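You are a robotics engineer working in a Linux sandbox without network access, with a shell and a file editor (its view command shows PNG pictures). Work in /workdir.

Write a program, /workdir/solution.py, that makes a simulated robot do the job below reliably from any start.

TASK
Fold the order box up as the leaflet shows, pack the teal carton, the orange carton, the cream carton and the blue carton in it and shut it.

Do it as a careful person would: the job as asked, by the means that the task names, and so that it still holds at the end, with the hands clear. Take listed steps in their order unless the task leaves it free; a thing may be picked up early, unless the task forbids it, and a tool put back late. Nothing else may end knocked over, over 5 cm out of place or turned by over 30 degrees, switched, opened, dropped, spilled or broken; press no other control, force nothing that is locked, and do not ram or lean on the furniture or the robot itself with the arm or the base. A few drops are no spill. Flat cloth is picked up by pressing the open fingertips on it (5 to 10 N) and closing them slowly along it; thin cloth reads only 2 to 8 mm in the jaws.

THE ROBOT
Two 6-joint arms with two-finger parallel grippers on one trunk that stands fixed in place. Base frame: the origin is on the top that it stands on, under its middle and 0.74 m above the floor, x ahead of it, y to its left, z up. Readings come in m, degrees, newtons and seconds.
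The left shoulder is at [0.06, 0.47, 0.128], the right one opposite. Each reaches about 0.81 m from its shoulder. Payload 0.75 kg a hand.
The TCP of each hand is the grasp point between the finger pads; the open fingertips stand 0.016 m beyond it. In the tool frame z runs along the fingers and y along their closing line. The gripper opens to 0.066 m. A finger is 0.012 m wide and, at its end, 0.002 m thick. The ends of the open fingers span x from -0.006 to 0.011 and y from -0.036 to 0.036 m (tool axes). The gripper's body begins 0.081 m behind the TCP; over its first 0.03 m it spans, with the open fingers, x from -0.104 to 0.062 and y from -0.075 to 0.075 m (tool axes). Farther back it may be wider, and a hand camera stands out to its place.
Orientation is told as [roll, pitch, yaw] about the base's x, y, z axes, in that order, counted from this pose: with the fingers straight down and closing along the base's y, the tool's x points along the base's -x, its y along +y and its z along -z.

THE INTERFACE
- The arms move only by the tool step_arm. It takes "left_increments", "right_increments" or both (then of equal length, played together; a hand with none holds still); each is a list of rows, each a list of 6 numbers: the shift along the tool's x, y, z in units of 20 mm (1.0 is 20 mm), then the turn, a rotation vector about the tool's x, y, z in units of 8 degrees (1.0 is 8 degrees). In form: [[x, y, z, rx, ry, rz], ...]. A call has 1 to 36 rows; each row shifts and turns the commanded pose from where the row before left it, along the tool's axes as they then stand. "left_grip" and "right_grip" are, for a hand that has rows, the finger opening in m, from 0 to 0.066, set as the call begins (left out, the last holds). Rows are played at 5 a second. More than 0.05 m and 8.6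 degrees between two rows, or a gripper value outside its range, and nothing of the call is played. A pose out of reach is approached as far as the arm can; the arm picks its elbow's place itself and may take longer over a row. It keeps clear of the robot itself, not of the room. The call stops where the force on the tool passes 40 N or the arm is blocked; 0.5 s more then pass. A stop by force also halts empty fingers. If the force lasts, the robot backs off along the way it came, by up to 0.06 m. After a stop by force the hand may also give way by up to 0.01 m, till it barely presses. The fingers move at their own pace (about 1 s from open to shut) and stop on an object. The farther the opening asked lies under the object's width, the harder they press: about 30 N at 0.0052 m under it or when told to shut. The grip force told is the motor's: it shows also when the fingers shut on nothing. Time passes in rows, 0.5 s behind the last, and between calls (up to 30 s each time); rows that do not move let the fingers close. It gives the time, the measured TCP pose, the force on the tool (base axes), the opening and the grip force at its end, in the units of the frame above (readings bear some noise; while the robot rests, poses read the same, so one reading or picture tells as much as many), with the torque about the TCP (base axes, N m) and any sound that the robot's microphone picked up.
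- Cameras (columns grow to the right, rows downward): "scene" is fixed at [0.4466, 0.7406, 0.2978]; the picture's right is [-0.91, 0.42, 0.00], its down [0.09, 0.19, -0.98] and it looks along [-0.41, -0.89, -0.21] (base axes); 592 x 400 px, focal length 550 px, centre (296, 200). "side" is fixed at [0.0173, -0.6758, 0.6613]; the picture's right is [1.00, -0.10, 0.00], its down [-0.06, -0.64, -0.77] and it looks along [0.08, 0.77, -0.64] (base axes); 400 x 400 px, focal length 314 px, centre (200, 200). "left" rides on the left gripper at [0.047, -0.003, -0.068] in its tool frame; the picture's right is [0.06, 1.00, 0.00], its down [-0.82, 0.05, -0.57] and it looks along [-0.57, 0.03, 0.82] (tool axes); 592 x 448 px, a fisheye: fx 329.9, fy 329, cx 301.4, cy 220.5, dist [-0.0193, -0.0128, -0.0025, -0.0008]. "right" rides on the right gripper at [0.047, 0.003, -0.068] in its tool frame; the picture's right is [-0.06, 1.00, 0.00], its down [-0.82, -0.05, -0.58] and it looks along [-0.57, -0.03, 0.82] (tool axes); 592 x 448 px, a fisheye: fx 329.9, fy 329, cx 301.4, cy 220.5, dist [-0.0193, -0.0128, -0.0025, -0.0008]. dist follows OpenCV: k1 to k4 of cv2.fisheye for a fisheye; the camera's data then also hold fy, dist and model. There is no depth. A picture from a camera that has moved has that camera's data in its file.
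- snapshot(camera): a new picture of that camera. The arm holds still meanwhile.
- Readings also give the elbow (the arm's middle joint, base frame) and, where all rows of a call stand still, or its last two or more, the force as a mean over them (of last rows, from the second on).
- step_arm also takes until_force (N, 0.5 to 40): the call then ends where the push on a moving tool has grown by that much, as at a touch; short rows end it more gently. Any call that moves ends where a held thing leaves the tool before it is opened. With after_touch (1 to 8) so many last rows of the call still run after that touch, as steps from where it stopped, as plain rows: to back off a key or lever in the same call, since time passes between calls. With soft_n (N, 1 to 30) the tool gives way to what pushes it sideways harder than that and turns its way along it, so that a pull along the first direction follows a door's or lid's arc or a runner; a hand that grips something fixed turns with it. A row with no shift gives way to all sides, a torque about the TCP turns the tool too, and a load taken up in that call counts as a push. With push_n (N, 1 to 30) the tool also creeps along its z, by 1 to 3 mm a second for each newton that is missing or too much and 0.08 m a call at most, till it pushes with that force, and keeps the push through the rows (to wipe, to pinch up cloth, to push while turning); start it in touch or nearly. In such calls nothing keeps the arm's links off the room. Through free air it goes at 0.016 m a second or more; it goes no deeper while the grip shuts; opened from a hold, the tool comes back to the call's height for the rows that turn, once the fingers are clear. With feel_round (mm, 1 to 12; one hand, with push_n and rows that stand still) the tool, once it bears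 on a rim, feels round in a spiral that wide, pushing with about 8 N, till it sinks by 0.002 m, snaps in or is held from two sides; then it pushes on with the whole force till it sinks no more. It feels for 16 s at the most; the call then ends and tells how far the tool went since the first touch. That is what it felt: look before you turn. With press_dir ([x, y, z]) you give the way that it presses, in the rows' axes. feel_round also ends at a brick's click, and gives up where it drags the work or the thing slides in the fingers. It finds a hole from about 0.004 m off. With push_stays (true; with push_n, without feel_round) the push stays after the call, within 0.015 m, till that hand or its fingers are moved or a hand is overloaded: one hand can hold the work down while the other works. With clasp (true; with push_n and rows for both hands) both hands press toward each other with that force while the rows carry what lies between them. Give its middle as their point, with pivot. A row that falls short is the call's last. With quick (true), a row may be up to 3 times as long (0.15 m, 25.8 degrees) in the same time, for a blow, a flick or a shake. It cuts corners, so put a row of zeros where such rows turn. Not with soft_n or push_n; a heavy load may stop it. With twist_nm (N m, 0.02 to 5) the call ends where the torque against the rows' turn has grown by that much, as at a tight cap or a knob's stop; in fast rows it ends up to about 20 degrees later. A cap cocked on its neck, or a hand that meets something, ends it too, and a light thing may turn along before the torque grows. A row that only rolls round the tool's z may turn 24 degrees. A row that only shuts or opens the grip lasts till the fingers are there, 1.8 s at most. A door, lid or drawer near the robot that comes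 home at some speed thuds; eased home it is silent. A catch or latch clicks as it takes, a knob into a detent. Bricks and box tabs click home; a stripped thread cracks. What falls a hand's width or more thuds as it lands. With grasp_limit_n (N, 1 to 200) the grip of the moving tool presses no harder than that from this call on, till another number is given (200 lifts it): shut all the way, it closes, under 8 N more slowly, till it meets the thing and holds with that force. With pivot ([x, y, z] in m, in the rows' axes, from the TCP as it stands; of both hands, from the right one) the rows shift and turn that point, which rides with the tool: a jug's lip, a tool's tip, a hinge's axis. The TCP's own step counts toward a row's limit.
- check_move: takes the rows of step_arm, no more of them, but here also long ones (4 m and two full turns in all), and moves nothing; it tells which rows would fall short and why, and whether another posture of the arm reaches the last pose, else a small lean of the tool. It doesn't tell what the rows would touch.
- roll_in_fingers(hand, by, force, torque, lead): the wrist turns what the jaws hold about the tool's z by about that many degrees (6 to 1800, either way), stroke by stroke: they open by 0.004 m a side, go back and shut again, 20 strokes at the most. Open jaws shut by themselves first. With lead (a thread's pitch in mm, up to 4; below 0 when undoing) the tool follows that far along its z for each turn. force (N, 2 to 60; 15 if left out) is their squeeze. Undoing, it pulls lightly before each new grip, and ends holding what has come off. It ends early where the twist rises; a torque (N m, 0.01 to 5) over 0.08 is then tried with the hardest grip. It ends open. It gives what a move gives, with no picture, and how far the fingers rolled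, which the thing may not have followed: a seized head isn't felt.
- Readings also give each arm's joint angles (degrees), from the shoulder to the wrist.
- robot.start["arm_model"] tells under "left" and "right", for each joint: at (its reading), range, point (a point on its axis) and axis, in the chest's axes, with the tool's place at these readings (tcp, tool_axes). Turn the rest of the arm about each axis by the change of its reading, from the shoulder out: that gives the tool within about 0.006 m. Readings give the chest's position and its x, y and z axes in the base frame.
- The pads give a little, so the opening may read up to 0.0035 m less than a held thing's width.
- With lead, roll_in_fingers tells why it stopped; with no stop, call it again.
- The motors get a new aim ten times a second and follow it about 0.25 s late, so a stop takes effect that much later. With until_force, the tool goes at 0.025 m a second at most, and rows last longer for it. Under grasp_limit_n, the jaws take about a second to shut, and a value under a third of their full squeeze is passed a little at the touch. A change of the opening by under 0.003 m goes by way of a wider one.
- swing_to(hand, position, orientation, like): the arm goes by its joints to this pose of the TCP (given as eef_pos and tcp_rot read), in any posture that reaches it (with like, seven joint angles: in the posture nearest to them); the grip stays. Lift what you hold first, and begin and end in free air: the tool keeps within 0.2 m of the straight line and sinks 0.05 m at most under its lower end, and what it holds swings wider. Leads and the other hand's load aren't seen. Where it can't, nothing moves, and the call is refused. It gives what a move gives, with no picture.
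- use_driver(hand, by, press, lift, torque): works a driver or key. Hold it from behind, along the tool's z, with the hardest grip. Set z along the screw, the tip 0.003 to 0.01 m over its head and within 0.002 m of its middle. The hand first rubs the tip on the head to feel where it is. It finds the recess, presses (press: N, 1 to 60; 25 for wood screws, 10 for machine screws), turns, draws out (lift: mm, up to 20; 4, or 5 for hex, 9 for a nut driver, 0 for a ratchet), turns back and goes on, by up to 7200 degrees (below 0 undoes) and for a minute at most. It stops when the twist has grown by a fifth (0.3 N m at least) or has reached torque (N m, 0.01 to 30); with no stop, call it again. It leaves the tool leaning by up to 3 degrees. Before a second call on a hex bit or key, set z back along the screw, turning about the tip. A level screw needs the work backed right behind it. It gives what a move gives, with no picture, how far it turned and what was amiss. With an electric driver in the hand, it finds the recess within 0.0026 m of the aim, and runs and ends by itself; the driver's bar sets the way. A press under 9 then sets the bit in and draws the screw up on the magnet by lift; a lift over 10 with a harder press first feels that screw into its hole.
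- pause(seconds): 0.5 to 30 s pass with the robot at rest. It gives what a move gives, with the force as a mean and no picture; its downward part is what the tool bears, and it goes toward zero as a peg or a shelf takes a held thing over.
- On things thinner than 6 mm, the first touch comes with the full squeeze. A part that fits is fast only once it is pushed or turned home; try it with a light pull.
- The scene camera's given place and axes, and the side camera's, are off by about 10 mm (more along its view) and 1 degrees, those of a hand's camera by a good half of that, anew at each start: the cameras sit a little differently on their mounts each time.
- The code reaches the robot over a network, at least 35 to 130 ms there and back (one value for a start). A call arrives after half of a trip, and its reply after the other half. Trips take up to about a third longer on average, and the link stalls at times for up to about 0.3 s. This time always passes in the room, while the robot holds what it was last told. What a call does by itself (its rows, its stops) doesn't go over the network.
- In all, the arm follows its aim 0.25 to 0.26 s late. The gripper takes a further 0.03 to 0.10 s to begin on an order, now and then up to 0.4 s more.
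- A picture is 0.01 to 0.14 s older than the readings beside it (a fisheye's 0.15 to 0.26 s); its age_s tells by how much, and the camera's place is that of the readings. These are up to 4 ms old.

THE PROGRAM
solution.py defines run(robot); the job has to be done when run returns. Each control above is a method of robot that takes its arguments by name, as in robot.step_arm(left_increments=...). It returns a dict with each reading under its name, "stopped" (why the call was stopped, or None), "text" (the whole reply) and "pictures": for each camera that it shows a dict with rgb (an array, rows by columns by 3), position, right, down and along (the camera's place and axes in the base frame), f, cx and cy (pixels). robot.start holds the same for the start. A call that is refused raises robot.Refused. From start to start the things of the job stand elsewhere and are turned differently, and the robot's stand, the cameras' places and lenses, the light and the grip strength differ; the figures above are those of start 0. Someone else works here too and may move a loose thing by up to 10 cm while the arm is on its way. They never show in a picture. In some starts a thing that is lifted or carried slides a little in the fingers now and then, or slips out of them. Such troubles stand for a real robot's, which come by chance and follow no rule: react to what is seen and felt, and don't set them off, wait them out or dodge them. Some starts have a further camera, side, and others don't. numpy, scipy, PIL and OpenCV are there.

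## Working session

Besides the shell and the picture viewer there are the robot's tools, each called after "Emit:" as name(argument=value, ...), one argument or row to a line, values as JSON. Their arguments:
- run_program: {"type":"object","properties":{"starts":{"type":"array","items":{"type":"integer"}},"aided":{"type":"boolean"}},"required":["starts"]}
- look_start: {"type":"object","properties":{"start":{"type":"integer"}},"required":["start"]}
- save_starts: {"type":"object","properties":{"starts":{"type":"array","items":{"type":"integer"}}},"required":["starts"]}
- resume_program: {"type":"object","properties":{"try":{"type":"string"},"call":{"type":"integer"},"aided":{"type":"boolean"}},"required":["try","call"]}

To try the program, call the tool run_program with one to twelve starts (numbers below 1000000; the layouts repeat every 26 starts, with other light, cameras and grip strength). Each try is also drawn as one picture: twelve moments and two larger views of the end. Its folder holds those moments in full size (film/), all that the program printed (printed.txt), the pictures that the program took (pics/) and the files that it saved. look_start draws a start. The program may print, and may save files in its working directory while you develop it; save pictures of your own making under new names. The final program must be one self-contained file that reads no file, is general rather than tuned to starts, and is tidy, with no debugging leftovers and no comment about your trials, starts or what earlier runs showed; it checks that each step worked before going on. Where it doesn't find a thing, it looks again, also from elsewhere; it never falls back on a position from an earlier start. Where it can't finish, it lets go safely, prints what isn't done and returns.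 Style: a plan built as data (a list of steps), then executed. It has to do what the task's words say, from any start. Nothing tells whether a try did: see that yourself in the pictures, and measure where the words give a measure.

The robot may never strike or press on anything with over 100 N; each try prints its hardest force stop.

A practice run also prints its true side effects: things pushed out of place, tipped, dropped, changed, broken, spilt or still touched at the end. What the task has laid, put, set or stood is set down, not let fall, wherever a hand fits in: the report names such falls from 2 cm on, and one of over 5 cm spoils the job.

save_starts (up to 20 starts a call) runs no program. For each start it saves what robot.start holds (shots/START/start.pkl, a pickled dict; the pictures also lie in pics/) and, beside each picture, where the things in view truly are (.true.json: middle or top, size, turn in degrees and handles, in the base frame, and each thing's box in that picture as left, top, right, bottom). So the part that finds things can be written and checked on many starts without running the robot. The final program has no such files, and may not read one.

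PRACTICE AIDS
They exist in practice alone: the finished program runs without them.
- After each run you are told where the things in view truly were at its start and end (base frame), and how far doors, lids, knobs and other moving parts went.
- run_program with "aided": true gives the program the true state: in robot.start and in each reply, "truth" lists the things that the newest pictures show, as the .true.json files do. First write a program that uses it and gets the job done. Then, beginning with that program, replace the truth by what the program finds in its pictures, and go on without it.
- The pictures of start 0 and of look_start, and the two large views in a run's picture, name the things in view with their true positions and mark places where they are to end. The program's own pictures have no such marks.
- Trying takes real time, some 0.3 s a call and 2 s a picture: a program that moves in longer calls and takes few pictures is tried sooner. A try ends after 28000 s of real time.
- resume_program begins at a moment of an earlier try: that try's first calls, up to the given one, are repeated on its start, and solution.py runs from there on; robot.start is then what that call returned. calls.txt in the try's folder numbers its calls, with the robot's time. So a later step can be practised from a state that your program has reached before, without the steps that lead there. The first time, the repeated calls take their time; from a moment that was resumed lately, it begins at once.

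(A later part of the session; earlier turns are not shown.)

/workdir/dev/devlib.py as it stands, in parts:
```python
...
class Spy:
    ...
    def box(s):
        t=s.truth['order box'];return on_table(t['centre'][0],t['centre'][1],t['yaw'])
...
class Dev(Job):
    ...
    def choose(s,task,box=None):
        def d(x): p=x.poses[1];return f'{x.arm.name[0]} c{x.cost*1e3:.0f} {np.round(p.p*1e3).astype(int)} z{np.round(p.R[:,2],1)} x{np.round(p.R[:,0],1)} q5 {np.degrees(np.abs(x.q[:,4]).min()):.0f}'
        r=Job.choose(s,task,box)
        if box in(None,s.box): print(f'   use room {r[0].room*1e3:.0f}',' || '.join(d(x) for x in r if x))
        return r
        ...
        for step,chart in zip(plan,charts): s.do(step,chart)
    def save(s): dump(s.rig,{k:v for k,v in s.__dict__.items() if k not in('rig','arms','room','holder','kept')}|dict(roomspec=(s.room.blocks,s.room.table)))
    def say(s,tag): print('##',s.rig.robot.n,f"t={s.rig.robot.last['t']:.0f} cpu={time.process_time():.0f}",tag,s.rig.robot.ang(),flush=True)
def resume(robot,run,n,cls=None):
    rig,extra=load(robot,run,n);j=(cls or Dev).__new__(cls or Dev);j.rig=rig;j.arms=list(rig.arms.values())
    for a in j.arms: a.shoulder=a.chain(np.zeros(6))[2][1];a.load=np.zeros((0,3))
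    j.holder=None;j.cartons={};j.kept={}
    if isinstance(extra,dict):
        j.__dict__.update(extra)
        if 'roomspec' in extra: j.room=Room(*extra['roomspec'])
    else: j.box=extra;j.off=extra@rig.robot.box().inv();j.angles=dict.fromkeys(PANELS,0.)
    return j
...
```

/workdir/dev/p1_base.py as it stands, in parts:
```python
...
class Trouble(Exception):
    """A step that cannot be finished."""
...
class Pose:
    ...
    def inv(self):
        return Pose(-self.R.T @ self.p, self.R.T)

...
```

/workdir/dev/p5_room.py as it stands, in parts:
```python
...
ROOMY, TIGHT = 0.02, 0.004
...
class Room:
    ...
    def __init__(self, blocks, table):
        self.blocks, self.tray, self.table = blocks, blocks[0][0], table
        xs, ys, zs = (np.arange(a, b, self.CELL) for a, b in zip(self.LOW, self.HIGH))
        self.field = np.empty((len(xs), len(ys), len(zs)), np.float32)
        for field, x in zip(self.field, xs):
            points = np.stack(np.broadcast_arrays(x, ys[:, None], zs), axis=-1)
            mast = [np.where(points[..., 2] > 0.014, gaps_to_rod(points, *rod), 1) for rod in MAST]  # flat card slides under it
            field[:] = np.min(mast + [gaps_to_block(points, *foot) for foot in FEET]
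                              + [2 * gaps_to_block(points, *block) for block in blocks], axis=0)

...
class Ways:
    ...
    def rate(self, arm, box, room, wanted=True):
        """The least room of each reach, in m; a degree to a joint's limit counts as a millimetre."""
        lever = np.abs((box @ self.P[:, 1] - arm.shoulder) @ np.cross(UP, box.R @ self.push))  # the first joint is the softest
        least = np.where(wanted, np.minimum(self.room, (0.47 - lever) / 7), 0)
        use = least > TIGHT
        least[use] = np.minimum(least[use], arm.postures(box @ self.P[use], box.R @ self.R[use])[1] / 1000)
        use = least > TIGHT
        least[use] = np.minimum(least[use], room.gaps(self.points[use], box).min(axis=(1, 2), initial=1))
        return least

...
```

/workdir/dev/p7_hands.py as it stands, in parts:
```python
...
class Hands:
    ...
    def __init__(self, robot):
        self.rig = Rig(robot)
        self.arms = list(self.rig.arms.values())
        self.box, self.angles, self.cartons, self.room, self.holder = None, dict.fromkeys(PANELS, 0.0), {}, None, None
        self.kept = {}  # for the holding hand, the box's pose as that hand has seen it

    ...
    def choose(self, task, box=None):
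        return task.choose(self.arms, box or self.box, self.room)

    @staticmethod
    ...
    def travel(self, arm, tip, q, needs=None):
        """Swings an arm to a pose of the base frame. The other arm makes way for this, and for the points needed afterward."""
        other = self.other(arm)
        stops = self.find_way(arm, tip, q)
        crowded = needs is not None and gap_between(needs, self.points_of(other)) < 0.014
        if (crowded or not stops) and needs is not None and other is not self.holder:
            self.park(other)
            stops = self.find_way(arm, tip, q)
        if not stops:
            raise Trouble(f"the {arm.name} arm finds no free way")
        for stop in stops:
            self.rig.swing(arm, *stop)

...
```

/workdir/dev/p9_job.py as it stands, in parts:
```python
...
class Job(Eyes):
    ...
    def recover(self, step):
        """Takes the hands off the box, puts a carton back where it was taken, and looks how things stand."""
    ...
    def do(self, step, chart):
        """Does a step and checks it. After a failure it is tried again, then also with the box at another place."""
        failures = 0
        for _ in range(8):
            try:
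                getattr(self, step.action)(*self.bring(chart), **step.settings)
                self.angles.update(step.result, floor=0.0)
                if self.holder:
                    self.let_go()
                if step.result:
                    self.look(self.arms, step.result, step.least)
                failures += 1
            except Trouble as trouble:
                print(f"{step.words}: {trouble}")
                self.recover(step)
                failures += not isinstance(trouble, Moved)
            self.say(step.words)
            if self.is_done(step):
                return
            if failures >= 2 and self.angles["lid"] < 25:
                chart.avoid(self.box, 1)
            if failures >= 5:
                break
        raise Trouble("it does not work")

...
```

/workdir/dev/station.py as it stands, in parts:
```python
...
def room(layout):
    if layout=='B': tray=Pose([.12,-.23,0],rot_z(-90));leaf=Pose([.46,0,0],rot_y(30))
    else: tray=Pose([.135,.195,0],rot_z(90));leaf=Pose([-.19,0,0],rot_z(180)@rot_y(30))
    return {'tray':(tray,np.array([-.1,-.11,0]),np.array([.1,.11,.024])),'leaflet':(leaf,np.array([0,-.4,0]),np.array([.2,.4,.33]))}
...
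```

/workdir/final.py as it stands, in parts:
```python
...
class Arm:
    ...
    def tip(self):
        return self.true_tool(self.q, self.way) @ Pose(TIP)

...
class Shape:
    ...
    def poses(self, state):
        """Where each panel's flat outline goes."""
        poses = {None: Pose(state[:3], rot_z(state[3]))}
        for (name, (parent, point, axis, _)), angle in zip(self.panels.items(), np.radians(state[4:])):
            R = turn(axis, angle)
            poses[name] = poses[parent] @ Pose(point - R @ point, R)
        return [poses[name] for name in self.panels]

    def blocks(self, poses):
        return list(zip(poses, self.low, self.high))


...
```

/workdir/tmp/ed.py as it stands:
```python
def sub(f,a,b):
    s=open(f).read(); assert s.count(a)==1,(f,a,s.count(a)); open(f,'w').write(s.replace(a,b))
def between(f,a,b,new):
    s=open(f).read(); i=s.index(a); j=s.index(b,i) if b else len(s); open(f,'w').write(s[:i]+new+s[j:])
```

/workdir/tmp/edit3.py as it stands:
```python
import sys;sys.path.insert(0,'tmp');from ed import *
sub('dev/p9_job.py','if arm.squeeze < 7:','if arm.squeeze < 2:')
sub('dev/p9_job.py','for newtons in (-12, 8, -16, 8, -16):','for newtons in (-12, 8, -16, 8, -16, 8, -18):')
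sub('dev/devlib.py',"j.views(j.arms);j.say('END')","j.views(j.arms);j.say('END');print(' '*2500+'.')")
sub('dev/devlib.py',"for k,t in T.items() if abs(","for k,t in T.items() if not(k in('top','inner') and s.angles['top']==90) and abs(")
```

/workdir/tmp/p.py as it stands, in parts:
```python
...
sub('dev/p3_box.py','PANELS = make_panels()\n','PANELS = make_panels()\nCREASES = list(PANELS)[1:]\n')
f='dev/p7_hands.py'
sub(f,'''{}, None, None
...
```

```bash
cd /workdir; sed -n 178,200p runs/060_start19/printed.txt | cut -c1-250; echo; sed -n 60,80p runs/060_start22/printed.txt | cut -c1-250; cat dev/p2_arm.py
```

```text
350 held l at[ 46 220  46] e[ 0.2 -0.8  0. ] F[-3  9  4] w55.5 g0.7 | r at[ -2 206   3] e[-1.5  0.6 -0.3] F[ 0  3 25] w0.0 g20.8 box [0.263, -0.041, 0.014] 11.0 t10 lbe=86 lf=111 ls=90 bw=10 lfe=90? fw=89? rbe=84 rs=89 wt=89? iw=90 rfe=90?
   look 0 [67.35  2.01 68.2 ] True True
   see355 look sh2.01 am68 e(0.7,0.3,-0.3)
## 355 t=610 cpu=154 fold the flap up box [0.263, -0.042, 0.002] 11.0 t0 lbe=86 lf=60 ls=90 bw=10 lfe=90? fw=89? rbe=84 rs=89 wt=89? iw=90 rfe=90?
STATE 355
   use room 10 r c2 [-123  194   19] z[ 0.6  0.1 -0.8] x[ 0.2 -1.  -0. ] q5 65 || l c3 [-12 190   3] z[-0.2  0.4 -0.9] x[-0.9 -0.5 -0. ] q5 88
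   see360 glance sh2.00 am25 e(0.7,-0.2,-0.2)
361 lid down l at[-12 190   4] e[ 0.7 -0.   2.8] F[ 2 -2  7] w0.0 g19.4 box [0.263, -0.041, 0.014] 11.0 t10 lbe=86 lf=60 ls=90 bw=10 lfe=90? fw=89? rbe=84 rs=89 wt=89? iw=90 rfe=90?
fold the left wing up: the right arm finds no free way
   look 0 [33.71  1.86 40.35] True False
   look 1 [124.32   1.92 137.56] True False
   see375 look sh1.92 am138 e(0.3,-0.0,0.8)
## 375 t=639 cpu=160 fold the left wing up box [0.263, -0.042, 0.002] 10.0 t0 lbe=86 lf=60 ls=90? bw=10 lfe=90 fw=89 rbe=84? rs=89? wt=89 iw=90 rfe=90?
   use room 10 r c2 [-123  194   19] z[ 0.6  0.1 -0.8] x[ 0.2 -1.  -0. ] q5 65 || l c3 [-12 190   3] z[-0.2  0.4 -0.9] x[-0.9 -0.5 -0. ] q5 88
   see378 glance sh2.00 am27 e(0.8,-0.6,0.8)
379 lid down l at[-13 189   4] e[-0.6 -0.5  2.8] F[-1  1  6] w0.0 g19.5 box [0.263, -0.041, 0.014] 11.0 t10 lbe=86 lf=60 ls=90 bw=10 lfe=90? fw=89? rbe=84 rs=89 wt=89? iw=90 rfe=90?
fold the left wing up: the right arm finds no free way
   look 0 [60.01  1.97 62.76] True False
   look 1 [149.     1.94 159.72] True False
   see393 look sh1.94 am160 e(0.3,-0.4,0.7) left front ear:83/90
## 393 t=662 cpu=164 fold the left wing up box [0.263, -0.042, 0.002] 10.0 t0 lbe=86 lf=60 ls=90? bw=10 lfe=90 fw=89 rbe=84 rs=89? wt=89 iw=90? rfe=90?
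   shift [261. -44.] 10 -> [140.  60.] -70 8
   use room 20 l c1 [-96 -20  28] z[-0.  -0.3 -1. ] x[-0.   1.  -0.3] q5 45

   look 0 [84.22  1.89 98.91] True True
   look 1 [172.46   1.97 182.4 ] True True
   see148 look sh1.97 am182 e(-0.2,-1.1,-0.6)
## 148 t=280 cpu=151 turn the right front ear in box [0.157, 0.056, 0.002] -69.0 t0 ls=90 lfe=-29 lbe=-30 rlw=1? rbe=-33 rs=90 rfe=87
STATE 148
   use room 19 l c0 [ 96 104  34] z[-0.  0. -1.] x[0. 1. 0.] q5 73 || r c3 [-50   0   3] z[ 0.   0.5 -0.9] x[ 1. -0. -0.] q5 63
   see151 glance sh2.26 am34 e(-1.3,-0.9,-0.5)
  !! 154 ["right hand out of reach, approached as far as the arm can: row 2 (row 2: the arm would meet the robot's body; short by 0.004 m and 1.0 degrees)"]
turn the right back ear in: a move was cut short: out of reach
   look 0 [72.73  2.13 65.42] True False
   look 1 [158.28   2.09 147.32] True False
   see167 look sh2.09 am147 e(-0.6,-0.6,-0.1)
## 167 t=303 cpu=154 turn the right back ear in box [0.156, 0.052, 0.002] -69.0 t0 ls=90 lfe=-29 lbe=-30 rlw=1? rbe=-33 rs=90 rfe=87
   use room 19 l c0 [ 96 104  34] z[-0.  0. -1.] x[0. 1. 0.] q5 74 || r c3 [-50   0   3] z[ 0.   0.5 -0.9] x[ 1. -0. -0.] q5 63
   see170 glance sh2.22 am35 e(-1.9,-0.7,-0.1)
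  !! 173 ["right hand out of reach, approached as far as the arm can: row 2 (row 2: the arm would meet the robot's body; short by 0.009 m and 1.0 degrees)"]
turn the right back ear in: a move was cut short: out of reach
   look 0 [69.39  2.09 65.05] True False
   look 1 [157.86   2.09 146.57] True False
   see186 look sh2.09 am147 e(-0.3,-0.4,0.3)
## 186 t=325 cpu=158 turn the right back ear in box [0.155, 0.049, 0.002] -69.0 t0 ls=90 lfe=-29 lbe=-30 rlw=1? rbe=-33 rs=90 rfe=87

# ---------------------------------------------------------------- arms

JOINTS = [0, 1, 3, 4, 5, 6]  # the third reading is no joint
UPPER_ARM, FOREARM, HAND_LENGTH, CRANK = 0.3059, 0.3, 0.2, np.radians(11.24)


class Arm:
    """One arm: its chain of joints, where it truly is for given readings, and how it trails its command."""

    def __init__(self, name, start):
        model, chest = start["arm_model"][name], np.array(start["chest position"])
        self.name = name
        self.at = np.radians(np.array(model["at"])[JOINTS])
        self.points = np.array(model["point"])[JOINTS] + chest
        self.axes = np.array(model["axis"])[JOINTS]
        self.axes /= np.linalg.norm(self.axes, axis=1)[:, None]
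        self.limits = np.radians(np.array(model["range"])[JOINTS]) + np.radians([2.5, -2.5])
        self.rest = Pose(np.array(model["tcp"]) + chest, nearest_rotation(np.array(model["tool_axes"]).T))
        self.shoulder = self.chain(np.zeros(6))[2][1]
        side = 1 if name == "left" else -1
        self.nominal_mount = Pose([0.047, -0.003 * side, -0.068], rot_z(90 - 3.4 * side) @ rot_x(-35.1))
        self.errors = np.zeros(len(ERROR_SPREAD))
        self.trailing, self.doubt = TRAILING.copy(), np.array([np.diag(row ** 2) for row in TRAILING_SPREAD])
        self.way, self.load = np.zeros(6), np.zeros((0, 3))  # way: how each joint moved last; load: points round a thing in the hand
        self.read(start)
        self.resync()

    def chain(self, q):
        """Tool pose, joint axes and joint points for joint angles q."""
        R, t, axes, points = np.eye(3), np.zeros(3), np.empty((6, 3)), np.empty((6, 3))
        for i in range(6):
            axes[i], points[i] = R @ self.axes[i], R @ self.points[i] + t
            R = R @ turn(self.axes[i], q[i] - self.at[i])
            t = points[i] - R @ self.points[i]
        return Pose(t, R) @ self.rest, axes, points

    def weight_torque(self, q):
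        """Rough torque of the arm's own weight about each joint."""
        tool, axes, points = self.chain(q)
        masses = [(1.0, (points[1] + points[2]) / 2, 1), (0.8, (points[2] + points[4]) / 2, 3),
                  (0.9, (points[4] + tool.p) / 2 - 0.01 * tool.R[:, 0], 5)]
        torque = np.zeros(6)
        for mass, centre, last in masses:
            lever = centre - points[:last + 1]
            torque[:last + 1] += 9.8 * mass * (lever[:, 0] * axes[:last + 1, 1] - lever[:, 1] * axes[:last + 1, 0])
        return torque

    @staticmethod
    def deviation(torque, way, errors):
        """How far the true joint angles lie from their readings: offset, flex and play."""
        return errors[:6] + errors[12:18] * torque - errors[18:24] * way

    def mount(self, errors=None):
        errors = self.errors if errors is None else errors
        return Pose(self.nominal_mount.p + errors[6:9], exp_rot(errors[9:12]) @ self.nominal_mount.R)

    def true_tool(self, q, way):
        return self.chain(q + self.deviation(self.weight_torque(q), way, self.errors))[0].shifted(self.errors[24:])

    def solve(self, tool, q):
        """Joint angles near q that put the chain's tool at a pose, and what is left over."""
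        q = q.copy()
        for _ in range(40):
            now, axes, points = self.chain(q)
            miss = np.r_[tool.p - now.p, 0.2 * log_rot(tool.R @ now.R.T)]
            if np.abs(miss).max() < 2e-6:
                break
            jac = np.vstack([np.cross(axes, now.p - points).T, 0.2 * axes.T])
            step = np.linalg.solve(jac.T @ jac + 1e-6 * np.eye(6), jac.T @ miss)
            q += step * min(1.0, 0.3 / np.abs(step).max())
        return q, np.linalg.norm(miss)

    def joints_for(self, tip, q, way):
        """Readings at which the fingertips truly stand at a pose."""
        off = self.deviation(self.weight_torque(q), way, self.errors)
        true, miss = self.solve(tip.shifted(-self.errors[24:]) @ Pose(-TIP), q + off)
        q = true - self.deviation(self.weight_torque(true), way, self.errors)
        if miss > 1e-3 or np.any(q < self.limits[:, 0]) or np.any(q > self.limits[:, 1]):
            raise Trouble(f"the {self.name} arm does not reach {np.round(tip.p, 3)} (joints {np.degrees(q).round()})")
        return q

    def postures(self, P, R):
        """Rough joint angles along runs of fingertip places and axes, for the better wrist flip, and their margin in degrees."""
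        sign, wrist = self.axes[0, 2], P + R @ (-TIP - [0, 0, HAND_LENGTH]) - self.shoulder
        bend = np.arccos(np.clip(((wrist ** 2).sum(axis=-1) - UPPER_ARM ** 2 - FOREARM ** 2) / (2 * UPPER_ARM * FOREARM), -1, 1))
        lift = (np.arctan2(np.hypot(wrist[..., 0], wrist[..., 1]), wrist[..., 2])
                - np.arctan2(FOREARM * np.sin(bend), UPPER_ARM + FOREARM * np.cos(bend)))
        heading = np.arctan2(wrist[..., 1], wrist[..., 0])
        c, s, C, S = (f(angle)[..., None] for angle in (heading, lift + bend) for f in (np.cos, np.sin))
        outward, y = c * R[..., 0, :] + s * R[..., 1, :], c * R[..., 1, :] - s * R[..., 0, :]
        x, z = C * outward - S * R[..., 2, :], S * outward + C * R[..., 2, :]
        q = np.stack([sign * heading, lift - CRANK, bend + CRANK, sign * np.arctan2(y[..., 2], x[..., 2]),
                      np.arccos(np.clip(z[..., 2], -1, 1)), sign * np.arctan2(z[..., 1], -z[..., 0])], axis=-1)
        q = wrap(np.array([q, q * [1, 1, 1, 1, -1, 1] + np.pi * np.array([0, 0, 0, 1, 0, 1])]), 2 * np.pi)
        q[..., 1:, :] = q[..., :1, :] + np.cumsum(wrap(np.diff(q, axis=-2), 2 * np.pi), axis=-2)
        margin = np.minimum(q - self.limits[:, 0], self.limits[:, 1] - q).min(axis=-1)
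        margin = np.degrees(np.minimum(margin, np.minimum(np.abs(q[..., 4]) - 0.22, bend / 2 - 0.1)).min(axis=-1))
        flipped = np.diff(np.minimum(margin, 25) - np.abs(q[..., 3]).max(axis=-1), axis=0)[0] > 0
        return np.where(flipped[..., None, None], q[1], q[0]), np.where(flipped, margin[1], margin[0])

    def joints_along(self, *tips):
        return self.postures(np.array([tip.p for tip in tips]), np.array([tip.R for tip in tips]))[0]

    def read(self, reply):
        name = self.name
        self.reading = Pose(reply[name + "_eef_pos"],
                            Rotation.from_euler("xyz", reply[name + "_tcp_rot"], degrees=True).as_matrix() @ DOWN)
        self.angles = reply[name + "_joint angles"]
        q = np.radians(np.array(self.angles)[JOINTS])
        self.q = (q + self.solve(self.reading, q)[0]) / 2
        self.force = np.array(reply[name + "_wrist_force"])
        self.width = reply[name + "_grip_width"]
        self.squeeze = reply[name + "_grasp_force"]

    def resync(self):
        """Takes the measured pose as the commanded one."""
        self.command, self.q_command, self.q_goal = self.reading, self.q.copy(), self.q.copy()
        self.goal = self.tip

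    @property
    def tip(self):
        return self.true_tool(self.q, self.way) @ Pose(TIP)

    def effort(self, tip, q):
        """How far the soft joints have to be led on for the fingertips to exert their push."""
        _, axes, points = self.chain(q)
        return np.cross(axes, tip.p - points) @ tip.push / STIFFNESS

    def commands_for(self, tips):
        """Joint commands that lead the fingertips through poses, ahead by the friction and the sag."""
        q, way, anchor, plan = self.q_goal, self.way, self.q_goal + self.effort(self.goal, self.q_goal), []
        for tip in tips:
            q = self.joints_for(tip, q, way)
            led = q + self.effort(tip, q)
            moved = np.abs(led - anchor) > np.radians(0.12)
            way, anchor = np.where(moved, np.sign(led - anchor), way), np.where(moved, led, anchor)
            plan.append((tip, q, way, led + self.lead(q, way)))
        return plan

    def causes(self, q, way):
        torque = self.weight_torque(q)
        return np.c_[way, way * np.abs(torque), torque, np.ones(6)]

    def lead(self, q, way):
        """How far the command has to be ahead of the joints, for their friction and their sag."""
        return (self.trailing * self.causes(q, way)).sum(axis=1)

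    def learn_trailing(self):
        """Updates the lead from how far the arm has come to rest behind its command in free air."""
        self.doubt[:, 3, 3] += np.radians(0.06) ** 2
        causes = self.causes(self.q, self.way)
        spread = np.einsum("ijk,ik->ij", self.doubt, causes)
        gain = spread / ((spread * causes).sum(axis=1) + np.radians(0.22) ** 2)[:, None]
        self.trailing += gain * np.clip(self.q_command - self.q - self.lead(self.q, self.way), -0.015, 0.015)[:, None]
        self.doubt -= gain[:, :, None] * spread[:, None]


# For each joint: friction, friction per N m, sag per N m and a constant.
TRAILING = np.radians([[0.28, 0, 0, 0], [0.3, 0.05, -0.12, 0], [0.38, 0.03, -0.14, 0], [0.12, 0, -0.3, 0], [0.12, 0, 0, 0], [0.28, 0, 0, 0]])
TRAILING_SPREAD = np.radians([[0.12, 0.02, sag, 0.2] for sag in (0, 0.05, 0.06, 0.2, 0.2, 0)])
STIFFNESS = np.array([95.0, 250.0, 240.0, 70.0, 80.0, 40.0])  # N m per radian
# Joint offsets, the camera's shift and turn on its mount, flex per N m, play, and the shift of the arm's foot.
ERROR_SPREAD = np.r_[np.radians([1.0, 1.0, 1.0, 2.0, 2.0, 2.0]), [0.005] * 3, np.radians([0.7] * 3),
                     np.radians([0.01, 0.05, 0.1, 0.4, 0.4, 0.1]), np.radians([0.1, 0.05, 0.05, 0.15, 0.15, 0.15]), [0.002] * 3]


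class Rig:
    """Both arms, moved through true fingertip poses."""

    def __init__(self, robot):
        self.robot = robot
        self.arms = {name: Arm(name, robot.start) for name in HANDS}
        self.clicks = 0

    def call(self, control, **arguments):
        try:
            return getattr(self.robot, control)(**arguments)
        except self.robot.Refused as refusal:
            raise Trouble(f"the robot refuses: {refusal}") from None

    def take(self, reply):
        self.clicks += reply["text"].count("click")
        for arm in self.arms.values():
            arm.read(reply)
        return reply

    def move(self, paths, grip=None, pace=0.02, swing=6.0, wait=0, **options):
        """Leads each arm in paths through its list of poses, in step."""
        tips = {arm: [] for arm in paths}
        last = {arm: arm.goal for arm in paths}
        for i in range(max(len(path) for path in paths.values())):
            aims = {arm: path[min(i, len(path) - 1)] for arm, path in paths.items()}
            gaps = np.array([[*last[arm].gap(aims[arm]), np.linalg.norm(aims[arm].push - last[arm].push),
                              np.ptp(arm.joints_along(last[arm], aims[arm]), axis=0).max()] for arm in paths])
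            count = max(1, int(np.ceil((gaps / [pace, swing, 6.5, 0.18]).max() - 1e-6)))
            for arm in paths:
                tips[arm] += [last[arm].toward(aims[arm], k / count) for k in range(1, count + 1)]
            last = aims
        plans = {arm: arm.commands_for(tips[arm] + [last[arm]] * wait) for arm in paths}
        for first in range(0, len(next(iter(plans.values()))), 32):
            self.play({arm: plan[first:first + 32] for arm, plan in plans.items()}, grip or {}, options)

    def play(self, plans, grip, options):
        """Sends one call. A card that slips from between the fingers ends it early; the rest is then sent anew."""
        call = dict(options)
        runs = {arm: [arm.command] + [arm.chain(row[3])[0] for row in plan] for arm, plan in plans.items()}
        gaps = np.array([[a.gap(b) for a, b in zip(run, run[1:])] for run in runs.values()])
        counts = (gaps / [0.049, 8.5]).max(axis=(0, 2)).astype(int) + 1
        for arm, run in runs.items():
            aims = [a.toward(b, k / count) for a, b, count in zip(run, run[1:], counts) for k in range(count)] + run[-1:]
            steps = [a.inv() @ b for a, b in zip(aims, aims[1:])]
            call[arm.name + "_increments"] = [np.r_[step.p / 0.02, np.degrees(log_rot(step.R)) / 8].tolist() for step in steps]
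            if arm in grip:
                call[arm.name + "_grip"] = float(grip[arm])
        reply = self.call("step_arm", **call)
        for arm, plan in plans.items():
            arm.command, (arm.goal, arm.q_goal, arm.way, arm.q_command) = runs[arm][-1], plan[-1]
        self.take(reply)
        slipped = re.search(r"row (\d+).*held thing left", reply["stopped"] or "")
        if slipped and not any(len(arm.load) for arm in plans):
            rest = {arm: plan[np.searchsorted(np.cumsum(counts[:-1]), int(slipped[1])):] for arm, plan in plans.items()}
            for arm in self.arms.values():
                arm.command = arm.reading
                rest.setdefault(arm, [(arm.goal, arm.q_goal, arm.way, arm.q_command)] * max(map(len, rest.values())))
            return self.play(rest, grip, options)
        if reply["stopped"] or "out of reach" in reply["text"]:
            for arm in self.arms.values() if reply["stopped"] else plans:
                arm.resync()
            raise Trouble(f"a move was cut short: {reply['stopped'] or 'out of reach'}")
        for arm in plans:
            if np.abs(arm.q - arm.q_goal).max() > 0.2:
                arm.q_goal = arm.joints_for(arm.goal, arm.q, arm.way)

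    def swing_to(self, arm, command):
        """Sends an arm through free air to a joint command; from then on, its commanded pose is a known one.

        A wide swing is sent in parts, since the robot would pick a way of its own for it."""
        joints = np.linspace(arm.q, command, 9)
        way = np.array([arm.chain(q)[0].p for q in joints])
        if gaps_to_rod(way, way[0], way[-1] + 1e-6, 0.14).max() > 0 or way[:, 2].min() < way[[0, -1], 2].min() - 0.035:
            self.swing_to(arm, max(joints[3:6], key=lambda q: abs(q[4])))
            return self.swing_to(arm, command)
        aim = arm.chain(command)[0]
        angles = Rotation.from_matrix(aim.R @ DOWN).as_euler("xyz", degrees=True)
        try:
            reply = self.take(self.call("swing_to", hand=arm.name, position=aim.p.tolist(), orientation=angles.tolist(),
                                        like=np.insert(np.degrees(command), 2, 0).tolist()))
        except Trouble as trouble:
            print('   !!', trouble)
            rows = np.linspace(arm.q_command, command, 2 + int(np.abs(command - arm.q_command).max() / 0.07))[1:]
            for first in range(0, len(rows), 12):
                self.play({arm: [(arm.goal, q, arm.way, q) for q in rows[first:first + 12]]}, {}, {})
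            return
        if reply["stopped"] or np.abs(arm.q - command).max() > 0.2:
            for each in self.arms.values():
                each.resync()
            raise Trouble(f"the {arm.name} arm did not arrive: {reply['stopped']}")
        arm.command, arm.q_command = aim, command

    def sync(self, arm):
        arm.resync()
        self.swing_to(arm, arm.q + arm.lead(arm.q, np.zeros(6)))

    def swing(self, arm, tip, q):
        """Goes by the joints to a fingertip pose, in the posture nearest to q."""
        q = arm.joints_for(tip, q, arm.way)
        way = np.where(np.abs(q - arm.q) > 0.02, np.sign(q - arm.q), arm.way)
        self.swing_to(arm, q + arm.lead(q, way))
        arm.goal, arm.q_goal, arm.way = tip, q, way

    def pause(self, seconds):
        self.take(self.call("pause", seconds=seconds))

    def picture(self, camera):
        return self.call("snapshot", camera=camera)["pictures"][camera]
```

```bash
cd /workdir; sed -n 1,40p dev/p1_base.py; python3 - <<'E'
import sys; sys.path.insert(0,'tmp')
from ed import *
sub('dev/p2_arm.py','''            raise Trouble(f"a move was cut short: {reply['stopped'] or 'out of reach'}")''','''            raise Trouble(f"a move was cut short: {reply['stopped']}") if reply["stopped"] else Barred("a place is out of reach")''')
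sub('dev/p7_hands.py','raise Trouble(f"the {arm.name} arm finds no free way")','raise Barred(f"the {arm.name} arm finds no free way")')
E
cat dev/sum.py
```

```text
import collections
import contextlib
import copy
import itertools
import re

import numpy as np
import cv2
from scipy.ndimage import gaussian_filter, map_coordinates, maximum_filter, maximum_filter1d, minimum_filter
from scipy.optimize import least_squares
from scipy.spatial import cKDTree
from scipy.spatial.transform import Rotation

HANDS = ("left", "right")
DOWN = np.diag([-1.0, 1.0, -1.0])
UP = np.array([0.0, 0.0, 1.0])
TIP = np.array([0.0038, 0.0, 0.016])  # middle of the fingertips, in the tool frame
OPEN = 0.066


class Trouble(Exception):
    """A step that cannot be finished."""


class Moved(Trouble):
    """A thing that is no longer where a step was planned for it."""


# ---------------------------------------------------------------- geometry

def turn(axis, angle):
    """Rotation matrix about a unit axis; the angle is in radians."""
    x, y, z = axis
    c, s = np.cos(angle), np.sin(angle)
    d = 1 - c
    return np.array([[c + x * x * d, x * y * d - z * s, x * z * d + y * s],
                     [x * y * d + z * s, c + y * y * d, y * z * d - x * s],
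                     [x * z * d - y * s, y * z * d + x * s, c + z * z * d]])


import sys,re,glob
for a in sys.argv[1:]:
  for f in sorted(glob.glob(f'/workdir/runs/{a}*/printed.txt')):
    L=open(f).read().split('\n');print('==',f.split('/')[-2],sum(l.startswith('   shift') for l in L),'shifts',sum(bool(re.match(r'   look [1-9]',l)) for l in L),'relooks',[l for l in L if l.startswith('total')][:1],[l[:30] for l in L if ' END' in l])
    last=None
    for l in L:
        if l.startswith('## '):
            w=re.sub(r'## \d+ t=\d+ cpu=\d+ | box \[.*','',l)
            if w==last: print('   again:',w,l[:8])
            last=w
        elif re.match(r'^[a-zG][a-zA-Z ]+(:| UP)',l) and not l.startswith('total') or 'Error' in l or 'no room' in l or '!! the' in l or 'skipped' in l or 'force' in l and '!!' in l: print('  ',l[:150])
        elif (m:=re.match(r'   see\d+ \w+ sh(\S+) am\S+ e\((\S+),(\S+),(\S+)\)',l)) and (max(abs(float(m[2])),abs(float(m[3])))>6 or abs(float(m[4]))>2 or float(m[1])<1.4): print('  ',l[:120])
        elif re.match(r'   look [2-9]',l): print('  ',l)
```

```bash
cd /workdir; python3 - <<'E'
import sys; sys.path.insert(0,'tmp')
from ed import *
sub('dev/p1_base.py','''planned for it."""
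''','''planned for it."""


class Barred(Trouble):
    """A place that an arm does not get to."""
''')
sub('dev/p5_room.py','''        self.blocks, self.tray, self.table = blocks, blocks[0][0], table
''','''        self.blocks, self.tray, self.table = blocks, blocks[0][0], table
        self.barred = []  # arms, and poses that have proved bad for them
''')
sub('dev/p5_room.py','''        use = least > TIGHT
        least[use] = np.minimum(least[use], arm.postures''','''        for tip in (box.inv() @ tip for each, tip in room.barred if each is arm):
            least[(np.linalg.norm(self.P[:, 1] - tip.p, axis=1) < 0.012) & ((self.R[:, 1] * tip.R).sum(axis=(1, 2)) > 2.96)] = 0
        use = least > TIGHT
        least[use] = np.minimum(least[use], arm.postures''')
sub('dev/p7_hands.py','''        return task.choose(self.arms, box or self.box, self.room)
''','''        self.chosen = task.choose(self.arms, box or self.box, self.room)
        return self.chosen
''')
sub('dev/p7_hands.py','''        self.kept = {}  # for''','''        self.chosen = []
        self.kept = {}  # for''')
sub('dev/p9_job.py','''        failures = 0
        for _ in range(8):
''','''        failures, self.room.barred = 0, []
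        for _ in range(10):
''')
sub('dev/p9_job.py','''                self.recover(step)
                failures += not isinstance(trouble, Moved)
''','''                if isinstance(trouble, Barred):
                    self.room.barred += [(reach.arm, self.box @ reach.poses[1]) for reach in self.chosen]
                self.recover(step)
                failures += not isinstance(trouble, Moved)
''')
sub('dev/p9_job.py','if failures >= 5:','if failures >= 6:')
sub('dev/devlib.py',"if k not in('rig','arms','room','holder','kept')}","if k not in('rig','arms','room','holder','kept','chosen')}")
sub('dev/devlib.py',"j.holder=None;j.cartons={};j.kept={}","j.holder=None;j.cartons={};j.kept={};j.chosen=[]")
E
cat dev/p6_ways.py
```

```text
# ---------------------------------------------------------------- ways to place the hands (box frame)

HOVER = 0.065
LID_MIDDLE = 0.19
FRONT_LENGTH, FLAP_LENGTH = 0.101, 0.0398
PRISE_WIDTH, SCOOP_WIDTH = 0.06, 0.055
EVERYTHING = set(PANELS)


def crease_frame(name):
    """Origin on the table under the middle of a crease of the flat blank; x points across it toward the parent panel."""
    _, point, axis, _ = PANELS[name]
    inward = np.cross(axis, UP)
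    return Pose(point * [1, 1, 0] + [0, LID_MIDDLE * ("wing" in name), 0], np.c_[inward, np.cross(UP, inward), UP])


def rear_finger(x, z, lean, spin, width, push=(0, 0), skew=0.0):
    """Hand pose in a crease frame that has the tip of the rear finger at x, z; for a width below 0, of the front finger."""
    R = hand_rot(skew, lean, spin)
    return Pose(np.array([x, 0, z]) + R[:, 1] * np.sign(spin) * width / 2, R, (push[0], 0, push[1]))


def on_arc(angle, radius, behind):
    """x and z of a point behind a panel that stands at an angle."""
    c, s = np.cos(np.radians(angle)), np.sin(np.radians(angle))
    return -radius * c - behind * s, CARD / 2 + radius * s - behind * c


def arc_force(angle, along, across):
    c, s = np.cos(np.radians(angle)), np.sin(np.radians(angle))
    return along * c + across * s, -along * s + across * c


def astride(name, place, heading, spin, angles):
    """Hand pose with a panel between the fingertips, which lie at a place of the flat sheet and point along a heading on it."""
    z, y = rot_z(heading)[:, 0], UP * np.sign(spin)
    return panel_poses(angles)[name] @ Pose([*place, CARD / 2], np.c_[np.cross(y, z), y, z])


def with_hover(poses, height=HOVER):
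    return [poses[0].shifted(UP * height)] + poses


def parking_place(arm):
    return Pose([0.27, arm.shoulder[1] * 0.85, 0.2], hand_rot(0))


def presses(places, states, touched, motions=(), leans=(15, 30, 42), hover=HOVER):
    """Shut fingers that press on a flat part at one of these places; with motions, they take it along."""
    turns = [(heading, lean, spin) for heading in range(0, 360, 30) for lean in (0, *leans) for spin in (0, 90, -90, 180)
             if lean or not spin]
    reaches = []
    for number, (u, v) in enumerate(places):
        for heading, lean, spin in turns:
            pose = Pose([u, v, CARD], hand_rot(heading, lean, spin))
            poses = with_hover([pose], hover) + [motion @ pose for motion in motions]
            reaches.append(Reach(poses, 0.0, 0.002 * number + (lean / 42) ** 2 * 0.006))
    return reaches, states[:1] + states, touched


def clamps(angles, states, touched, motions=()):
    """Fingers that grip a side from above. With motions, they take it along."""
    grips = [(name, (su * 0.123, v), 90 + 90 * su) for v in (-0.02, 0.005, -0.04, 0.035)
             for name, su in (("left side", -1), ("right side", 1)) if angles[name] > 50]
    reaches = []
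    for number, (name, place, heading) in enumerate(grips):
        for tilt, spin in itertools.product((0, 15, -15, 30, -30, 42, -42), (1, -1)):
            pose = astride(name, place, heading + tilt, spin, angles)
            poses = with_hover([pose], 0.045) + [motion @ pose for motion in motions]
            reaches.append(Reach(poses, 0.03, 0.0005 * number + (tilt / 42) ** 2 * 0.004))
    return reaches, states[:1] + states, touched


def moving_task(angles, motions):
    """One hand takes the box along by a side; as long as it has none, both press on it."""
    if angles["left side"] > 50:
        return Task(angles, clamps(angles, [{}], EVERYTHING, motions))
    return Task(angles, *(presses(places, [{}], EVERYTHING, motions, (15, 30))
                          for places in ([(0, -0.03), (0.05, -0.03), (-0.05, -0.03)], [(0, 0.22), (0.05, 0.2), (-0.05, 0.2)])))


def prising(frame, spin, x, z, push=(0, 0)):
    """Hand pose with the rear fingertip at x, z; the front one stays just clear of the card till the hand has tilted over."""
    return frame @ rear_finger(x, z, 8.5 - min(20, 52 * z / PRISE_WIDTH), spin, PRISE_WIDTH, push)


def edge_height(name, angles):
    """How high a panel's free edge stands over the table."""
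    _, point, axis, outline = PANELS[name]
    farthest = outline[(outline @ np.cross(UP, axis)[:2]).argmax()]
    return (panel_poses(angles)[name] @ [*farthest, 0])[2]


def carrying(frame, length, top):
    """Ways for the rear finger to get under a panel and carry it over: their poses, cost and style."""
    for spin, lean, skew in itertools.product((90, -90), (40, 32), (0, 12, -12, 25, -25, 35, -35)):
        poses = [frame @ rear_finger(*on_arc(angle, radius, 0), lean, spin, SCOOP_WIDTH, skew=skew)
                 for angle, radius in ((0, length + 0.012), (top / 2, length - 0.01), (top, length - 0.01))]
        yield poses, abs(skew) / 5000 + (40 - lean) / 4000, dict(frame=frame, length=length, spin=spin, lean=lean, skew=skew)


def side_task(angles, name, top, **_):
    """A finger prises a side up by its edge, gets under it and carries it over."""
    frame, ears = crease_frame(name), [child for child in PANELS if PANELS[child][0] == name]
    reaches = [Reach(with_hover([prising(frame, style["spin"], *place) for place in ((-WALL, 0), (0.006 - WALL, 0.022))] + poses),
                     SCOOP_WIDTH, cost, **style) for poses, cost, style in carrying(frame, WALL, top)]
    states = [{name: angle} for angle in (0, 0, 30, 10, top / 2)] + [{name: top, **dict.fromkeys(ears, -45)}]
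    places = [(frame @ [x, y, 0])[:2] for x, y in ((0.08, 0), (0.11, 0), (0.06, 0), (0.09, 0.025), (0.09, -0.025))]
    return Task(angles, (reaches, states, {name, "floor", *ears}), presses(places, states[::5], {"floor", "back"}),
                borne=[frame.p[:2], *places[3:]], push=frame.R[:, 0])


def flap_task(angles, name, top, **_):
    """A finger gets under a flap of the raised lid and carries it over, while the other hand has the lid down on the table."""
    frame = crease_frame(name)
    if name == "flap":
        offsets, spots = (0.05, -0.05), ((0.046, 0), (0.046, 0.012), (0.046, -0.012))
    else:
        offsets, spots = (0,), ((0.08, 0), (0.065, 0.025), (0.065, -0.025), (0.1, 0))
    reaches = [Reach(with_hover(poses), SCOOP_WIDTH, cost, **style)
               for y in offsets for poses, cost, style in carrying(frame @ Pose([0, y, 0]), FLAP_LENGTH, top) if abs(style["skew"]) < 30]
    states = [{"floor": angles["back"], name: angle} for angle in (0, 0, top / 2, top)]
    places = [(frame @ [x, y, 0])[:2] for x, y in spots]
    return Task(angles, (reaches, states, {name, "lid"}), presses(places, states[::3], {"lid", name}, hover=0.08),
                borne=[(0.08, 0.24), (-0.08, 0.24)])


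def ear_task(angles, name, top):
    """Fingers astride an ear turn it about its crease."""
    side, (su, sv) = PANELS[name][0], np.sign(PANELS[name][3][0])
    states = [{}, {name: 0}] + [{name: angle, side: 88} for angle in np.linspace(0, top, 5)[1:]]
    reaches = []
    for spin, tilt in itertools.product((1, -1), (0, 15, -15, 28)):
        grip = dict(name=name, place=(su * 0.129, sv * 0.104), heading=90 + 90 * su + su * sv * tilt, spin=spin)
        poses = with_hover([astride(**grip, angles={**angles, **state}) for state in states[1:]], 0.04)
        reaches.append(Reach(poses, 0.02, abs(tilt) / 4000, grip=grip))
    places = [(-0.05 * su, 0), (0, -0.04 * sv), (0, 0.17)]
    return Task(angles, (reaches, states, {name, side}), presses(places, states[::5], {"floor", "lid"}), borne=places)


def roll_state(front, bend):
    """The inner wall's crease takes most of a bend till that wall meets the ears."""
    top = np.interp(bend, [0, 50, 145, 180], [0, 12, 20, 90])
    return {"front": front, "top": top, "inner": bend - top}


def inner_wall_fork(spin, front, bend):
    pose = astride("inner", (0, -0.136), 90, spin, roll_state(front, bend))
    return pose.shifted(0.004 * pose.R[:, 0])


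def bend_task(angles):
    """Fingers prise the inner wall up, take it between them, bend it over and lift the front wall by it."""
    reaches, frame = [], crease_frame("front")
    for spin, bend in itertools.product((90, -90), (120, 113)):
        poses = [prising(frame, spin, -FRONT_LENGTH, 0), prising(frame, spin, 0.006 - FRONT_LENGTH, 0.034),
                 frame @ rear_finger(-FRONT_LENGTH - 0.012, 0, 40, spin, SCOOP_WIDTH)]
        poses += [inner_wall_fork(spin, *state) for state in ((5, 45), (0, bend), (60, 52))]
        reaches.append(Reach(with_hover(poses), 0.04, (120 - bend) / 1500,
                             frame=frame, length=FRONT_LENGTH, spin=spin, lean=40, skew=0, bend=bend))
    states = [roll_state(*state) for state in ((0, 0), (0, 0), (20, 0), (8, 0), (5, 45), (0, 118), (60, 52))]
    places = [(0, 0.035), (0.03, 0.035), (-0.03, 0.035), (0.05, 0.025), (-0.05, 0.025)]
    return Task(angles, (reaches, states, {"front", "top", "inner", "floor"}), presses(places, states[::6], {"floor"}),
                borne=[frame.p[:2]], push=frame.R[:, 0])


# While the rear finger stands behind the raised front wall, the other one rolls the inner wall over the ears.
# Height of the rear fingertip, the hand's lean and its opening.
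ROLL = [(0.045, 56, 0.057), (0.044, 56, 0.044), (0.04, 42, 0.044), (0.035, 28, 0.044), (0.031, 17, 0.037), (0.028, 9, 0.029),
        (0.023, 3, 0.021), (0.017, 0, 0.013)]


def lifting_front(u, spin, angle, radius, behind, newtons=0):
    lean = np.interp(angle, [45, 90], [45, ROLL[0][1]])
    return (crease_frame("front") @ rear_finger(*on_arc(angle, radius, behind), lean, spin, OPEN, arc_force(angle, 0, newtons))).shifted([u, 0, 0])


def rolling(u, spin, height, lean, width):
    push = min(lean / 8, 5), -np.interp(lean, [0, 3, 9], [6, 4, 0])
    return (crease_frame("front") @ rear_finger(-0.0035, height, lean, spin, width, push)).shifted([u, 0, 0])


def roll_task(angles):
    """Fingers push the front wall up and roll the inner wall over the ears; the other hand then presses on its top."""
    reaches = []
    for u, spin in itertools.product((0, 0.03, -0.03), (90, -90)):
        poses = [lifting_front(u, spin, *stage) for stage in ((25, 0.064, 0.006), (25, 0.04, 0.006), (90, 0.044, 0.002))]
        reaches.append(Reach(with_hover(poses + [rolling(u, spin, *ROLL[i]) for i in (4, -1)]), 0.055, abs(u) / 20, u=u, spin=spin))
    states = [roll_state(*state) for state in ((25, 70), (25, 70), (25, 70), (90, 70), (90, 120), (90, 175))]
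    tops = [Reach(with_hover([Pose([side * u, -0.066, 0.0545], hand_rot(90 + 90 * side + skew, lean, spin))], 0.03), 0.0,
                  (lean + abs(skew) / 2) / 8000)
            for side, u, skew, lean, spin in itertools.product((1, -1), (0.06, 0.078), (0, 25, -25, 45, -45), (0, 15, 28, 40), (90, -90))]
    return Task(angles, (reaches, states, {"front", "top", "inner", "floor"}),
                presses([(u, v) for v in (0.003, 0.016) for u in (0, 0.035, -0.035)], states[::3], {"floor"}),
                (tops, states[-1:] * 2, EVERYTHING, -1))


def tipping(angle):
    """The motion of the box when it tips over its back crease."""
    return panel_poses({"floor": angle})["floor"]


def tipping_task(angles, top):
    """One hand holds the back wall down; the other one tips the box by a side, so that the back crease gives."""
    states = [{"floor": angle, "back": angle} for angle in (0, top / 2, top)]
    return Task(angles, clamps(angles, states, EVERYTHING, [tipping(top / 2), tipping(top)]),
                presses([(0, 0.088), (0.015, 0.088), (-0.015, 0.088)], states[::2], {"floor", "back", "lid"}), borne=[(0, 0.15)])


def gripping(carton, heading, lean, spin):
    """Hand pose across a carton, which is given by the middle of its underside, with x along its length."""
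    return carton @ Pose([0, 0, 0.009], hand_rot(heading, lean, spin))


GRIPS = list(itertools.product((0, 180), (0, 12, 24), (0, 180)))


def packing_task(angles, hands, **_):
    """The hand on the tray's side reaches all places in the box."""
    reaches = [Reach(with_hover([gripping(place, *grip) for place in PLACES.values()], 0.07), 0.034, grip[1] / 4000)
               for grip in GRIPS]
    return Task(angles, (reaches, [{}] * 5, EVERYTHING), hands=hands, fetching=True)


def carton_task(angles, name, cartons):
    """A hand takes a carton from where it lies, between whatever is next to it, to its place in the box."""
    blocks = [*panel_blocks(Pose([0, 0, 0]), angles).values()]
    blocks += [block for other, pose in cartons.items() if other != name for block in SHAPES[other].blocks([pose])]
    reaches = []
    for grip, turned, along, spare in itertools.product(GRIPS, (0, 180), (0, 0.012, -0.012), (0.02, 0.01)):
        held, opening = Pose([along, 0, 0]) @ gripping(Pose([0, 0, 0], rot_z(turned)), *grip), CARTONS[name][1] + spare
        taking, setting = cartons[name] @ held, PLACES[name] @ Pose([0, 0, 0], rot_z(turned)) @ held
        gap = min(gaps_to_block(taking @ hand_points(opening), *block).min() for block in blocks)
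        if gap > 0.001:
            poses = [taking.shifted(UP * 0.07), taking.shifted(UP * 0.03), setting.shifted(UP * 0.07), setting]
            cost = grip[1] / 4000 + abs(along) / 2 + (0.02 - spare) / 2 + 3 * max(0.006 - gap, 0)
            reaches.append(Reach(poses, 0.034, cost, held=held, opening=opening))
    if not reaches:
        raise Trouble(f"the fingers do not fit round the {name} carton")
    return Task(angles, (reaches, [{}] * 4, EVERYTHING))


def touching(angles, name, v, R):
    """Hand pose with the shut fingertips against the outside of a panel, on the box's middle line."""
    panel = panel_poses(angles)[name]
    return Pose(panel @ [0, v, -np.abs(panel.R[:, 2] @ R[:, :2]) @ [0.0052, 0.002]], R)


def lid_push(back, lid, lean, spin, skew):
    """Hand pose with the tip of the rear finger on the outside of the lid."""
    frame = crease_frame("back")
    x, _, z = frame.inv() @ (panel_poses({"back": back, "lid": lid})["lid"] @ [0, 0.237, -0.002])
    return frame @ rear_finger(x, z, lean, spin, OPEN, skew=skew)


RAISING = [(4, 0), (45, 0), (90, 0), (90, 25)]  # angles of the back wall and the lid


def raising_task(angles):
    """A finger gets under the sloping lid and pushes it past upright, so that its crease gives too."""
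    reaches = []
    for spin, skew, lean in itertools.product((90, -90), (0, 20, -20, 35, -35), (40, 32)):
        poses = [lid_push(*stage, lean, spin, skew) for stage in RAISING]
        reaches.append(Reach([poses[0].shifted(-0.075 * poses[0].R[:, 2])] + poses, OPEN,
                             abs(skew) / 8000 + (40 - lean) / 4000, style=(lean, spin, skew)))
    states = [{}] * 2 + [{"back": back, "lid": lid} for back, lid in RAISING[1:]]
    places = [(u, v) for u in (0, 0.04, -0.04) for v in (-0.027, -0.021)]
    return Task(angles, (reaches, states, {"lid", "flap"}), presses(places, states[1:], {"floor"}, leans=(14, 19, 24)))


CLOSING = [(30, 0), (60, 0), (90, 0), (90, 40), (90, 64), (90, 78)]  # angles of the back wall and the lid
# Place (v, z) of the fingers whose flank stands against the front wall at first and then turns the flap in, and its overhang.
STOPPING = (-0.0745, 0.035, -22)
TUCKING = [(-0.108, 0.066, 16), (-0.09, 0.065, 15), (-0.071, 0.06, 6), (-0.0585, 0.056, 3)]
TAPER = {0: 23, 180: 23, 90: 12, -90: 19}  # of the shut fingers' flank that faces the box, by the hand's spin


def closing(back, lid, first, last, spin, skew):
    """Hand pose with the shut fingertips on the lid; the hand rises from a first lean to a last one as the lid comes over."""
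    v, lean = np.interp(back + lid, [60, 130], [0.222, 0.21]), np.interp(back + lid, [60, 165], [first, last])
    return touching({"back": back, "lid": lid}, "lid", v, hand_rot(skew - 90, lean, spin))


def tucking(v, z, overhang, tilt, spin, newtons=0):
    R = rot_x(max(TAPER[spin] - overhang, 5)) @ hand_rot(0, tilt, spin)
    return Pose([0, v - np.abs(R[1, :2]) @ [0.0052, 0.002], z], R, (0, newtons, 0))


def shut_task(angles):
    """Shut fingers push the lid over, while the other hand stands against the front wall and then tucks the flap in."""
    reaches, stops = [], []
    for style in itertools.product((50, 40), (25, 40), (0, 90, -90), (0, 20, -20, 40, -40)):
        poses = [closing(*stage, *style) for stage in CLOSING]
        reaches.append(Reach(with_hover([poses[0].shifted([0, 0.025, 0])] + poses, 0.04), 0.0,
                             abs(style[3]) / 8000 + (50 - style[0]) / 5000, style=style))
    states = [{}] * 3 + [{"back": back, "lid": lid} for back, lid in CLOSING[1:]]
    for style in itertools.product((0, 18, -18, 32, -32), (0, 180, 90, -90)):
        poses = [tucking(*stage, *style) for stage in (STOPPING, TUCKING[1], TUCKING[-1])]
        stops.append(Reach([poses[0].shifted([0, -0.025, 0.05])] + poses, 0.0, abs(style[0]) / 6000 + 0.003 * (style[1] == -90), style=style))
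    return Task(angles, (reaches, states, {"lid", "flap"}),
                (stops, [states[2], states[5], states[6], {**states[6], "flap": 105}], {"front", "top", "inner", "flap", "lid"}, -2))
```

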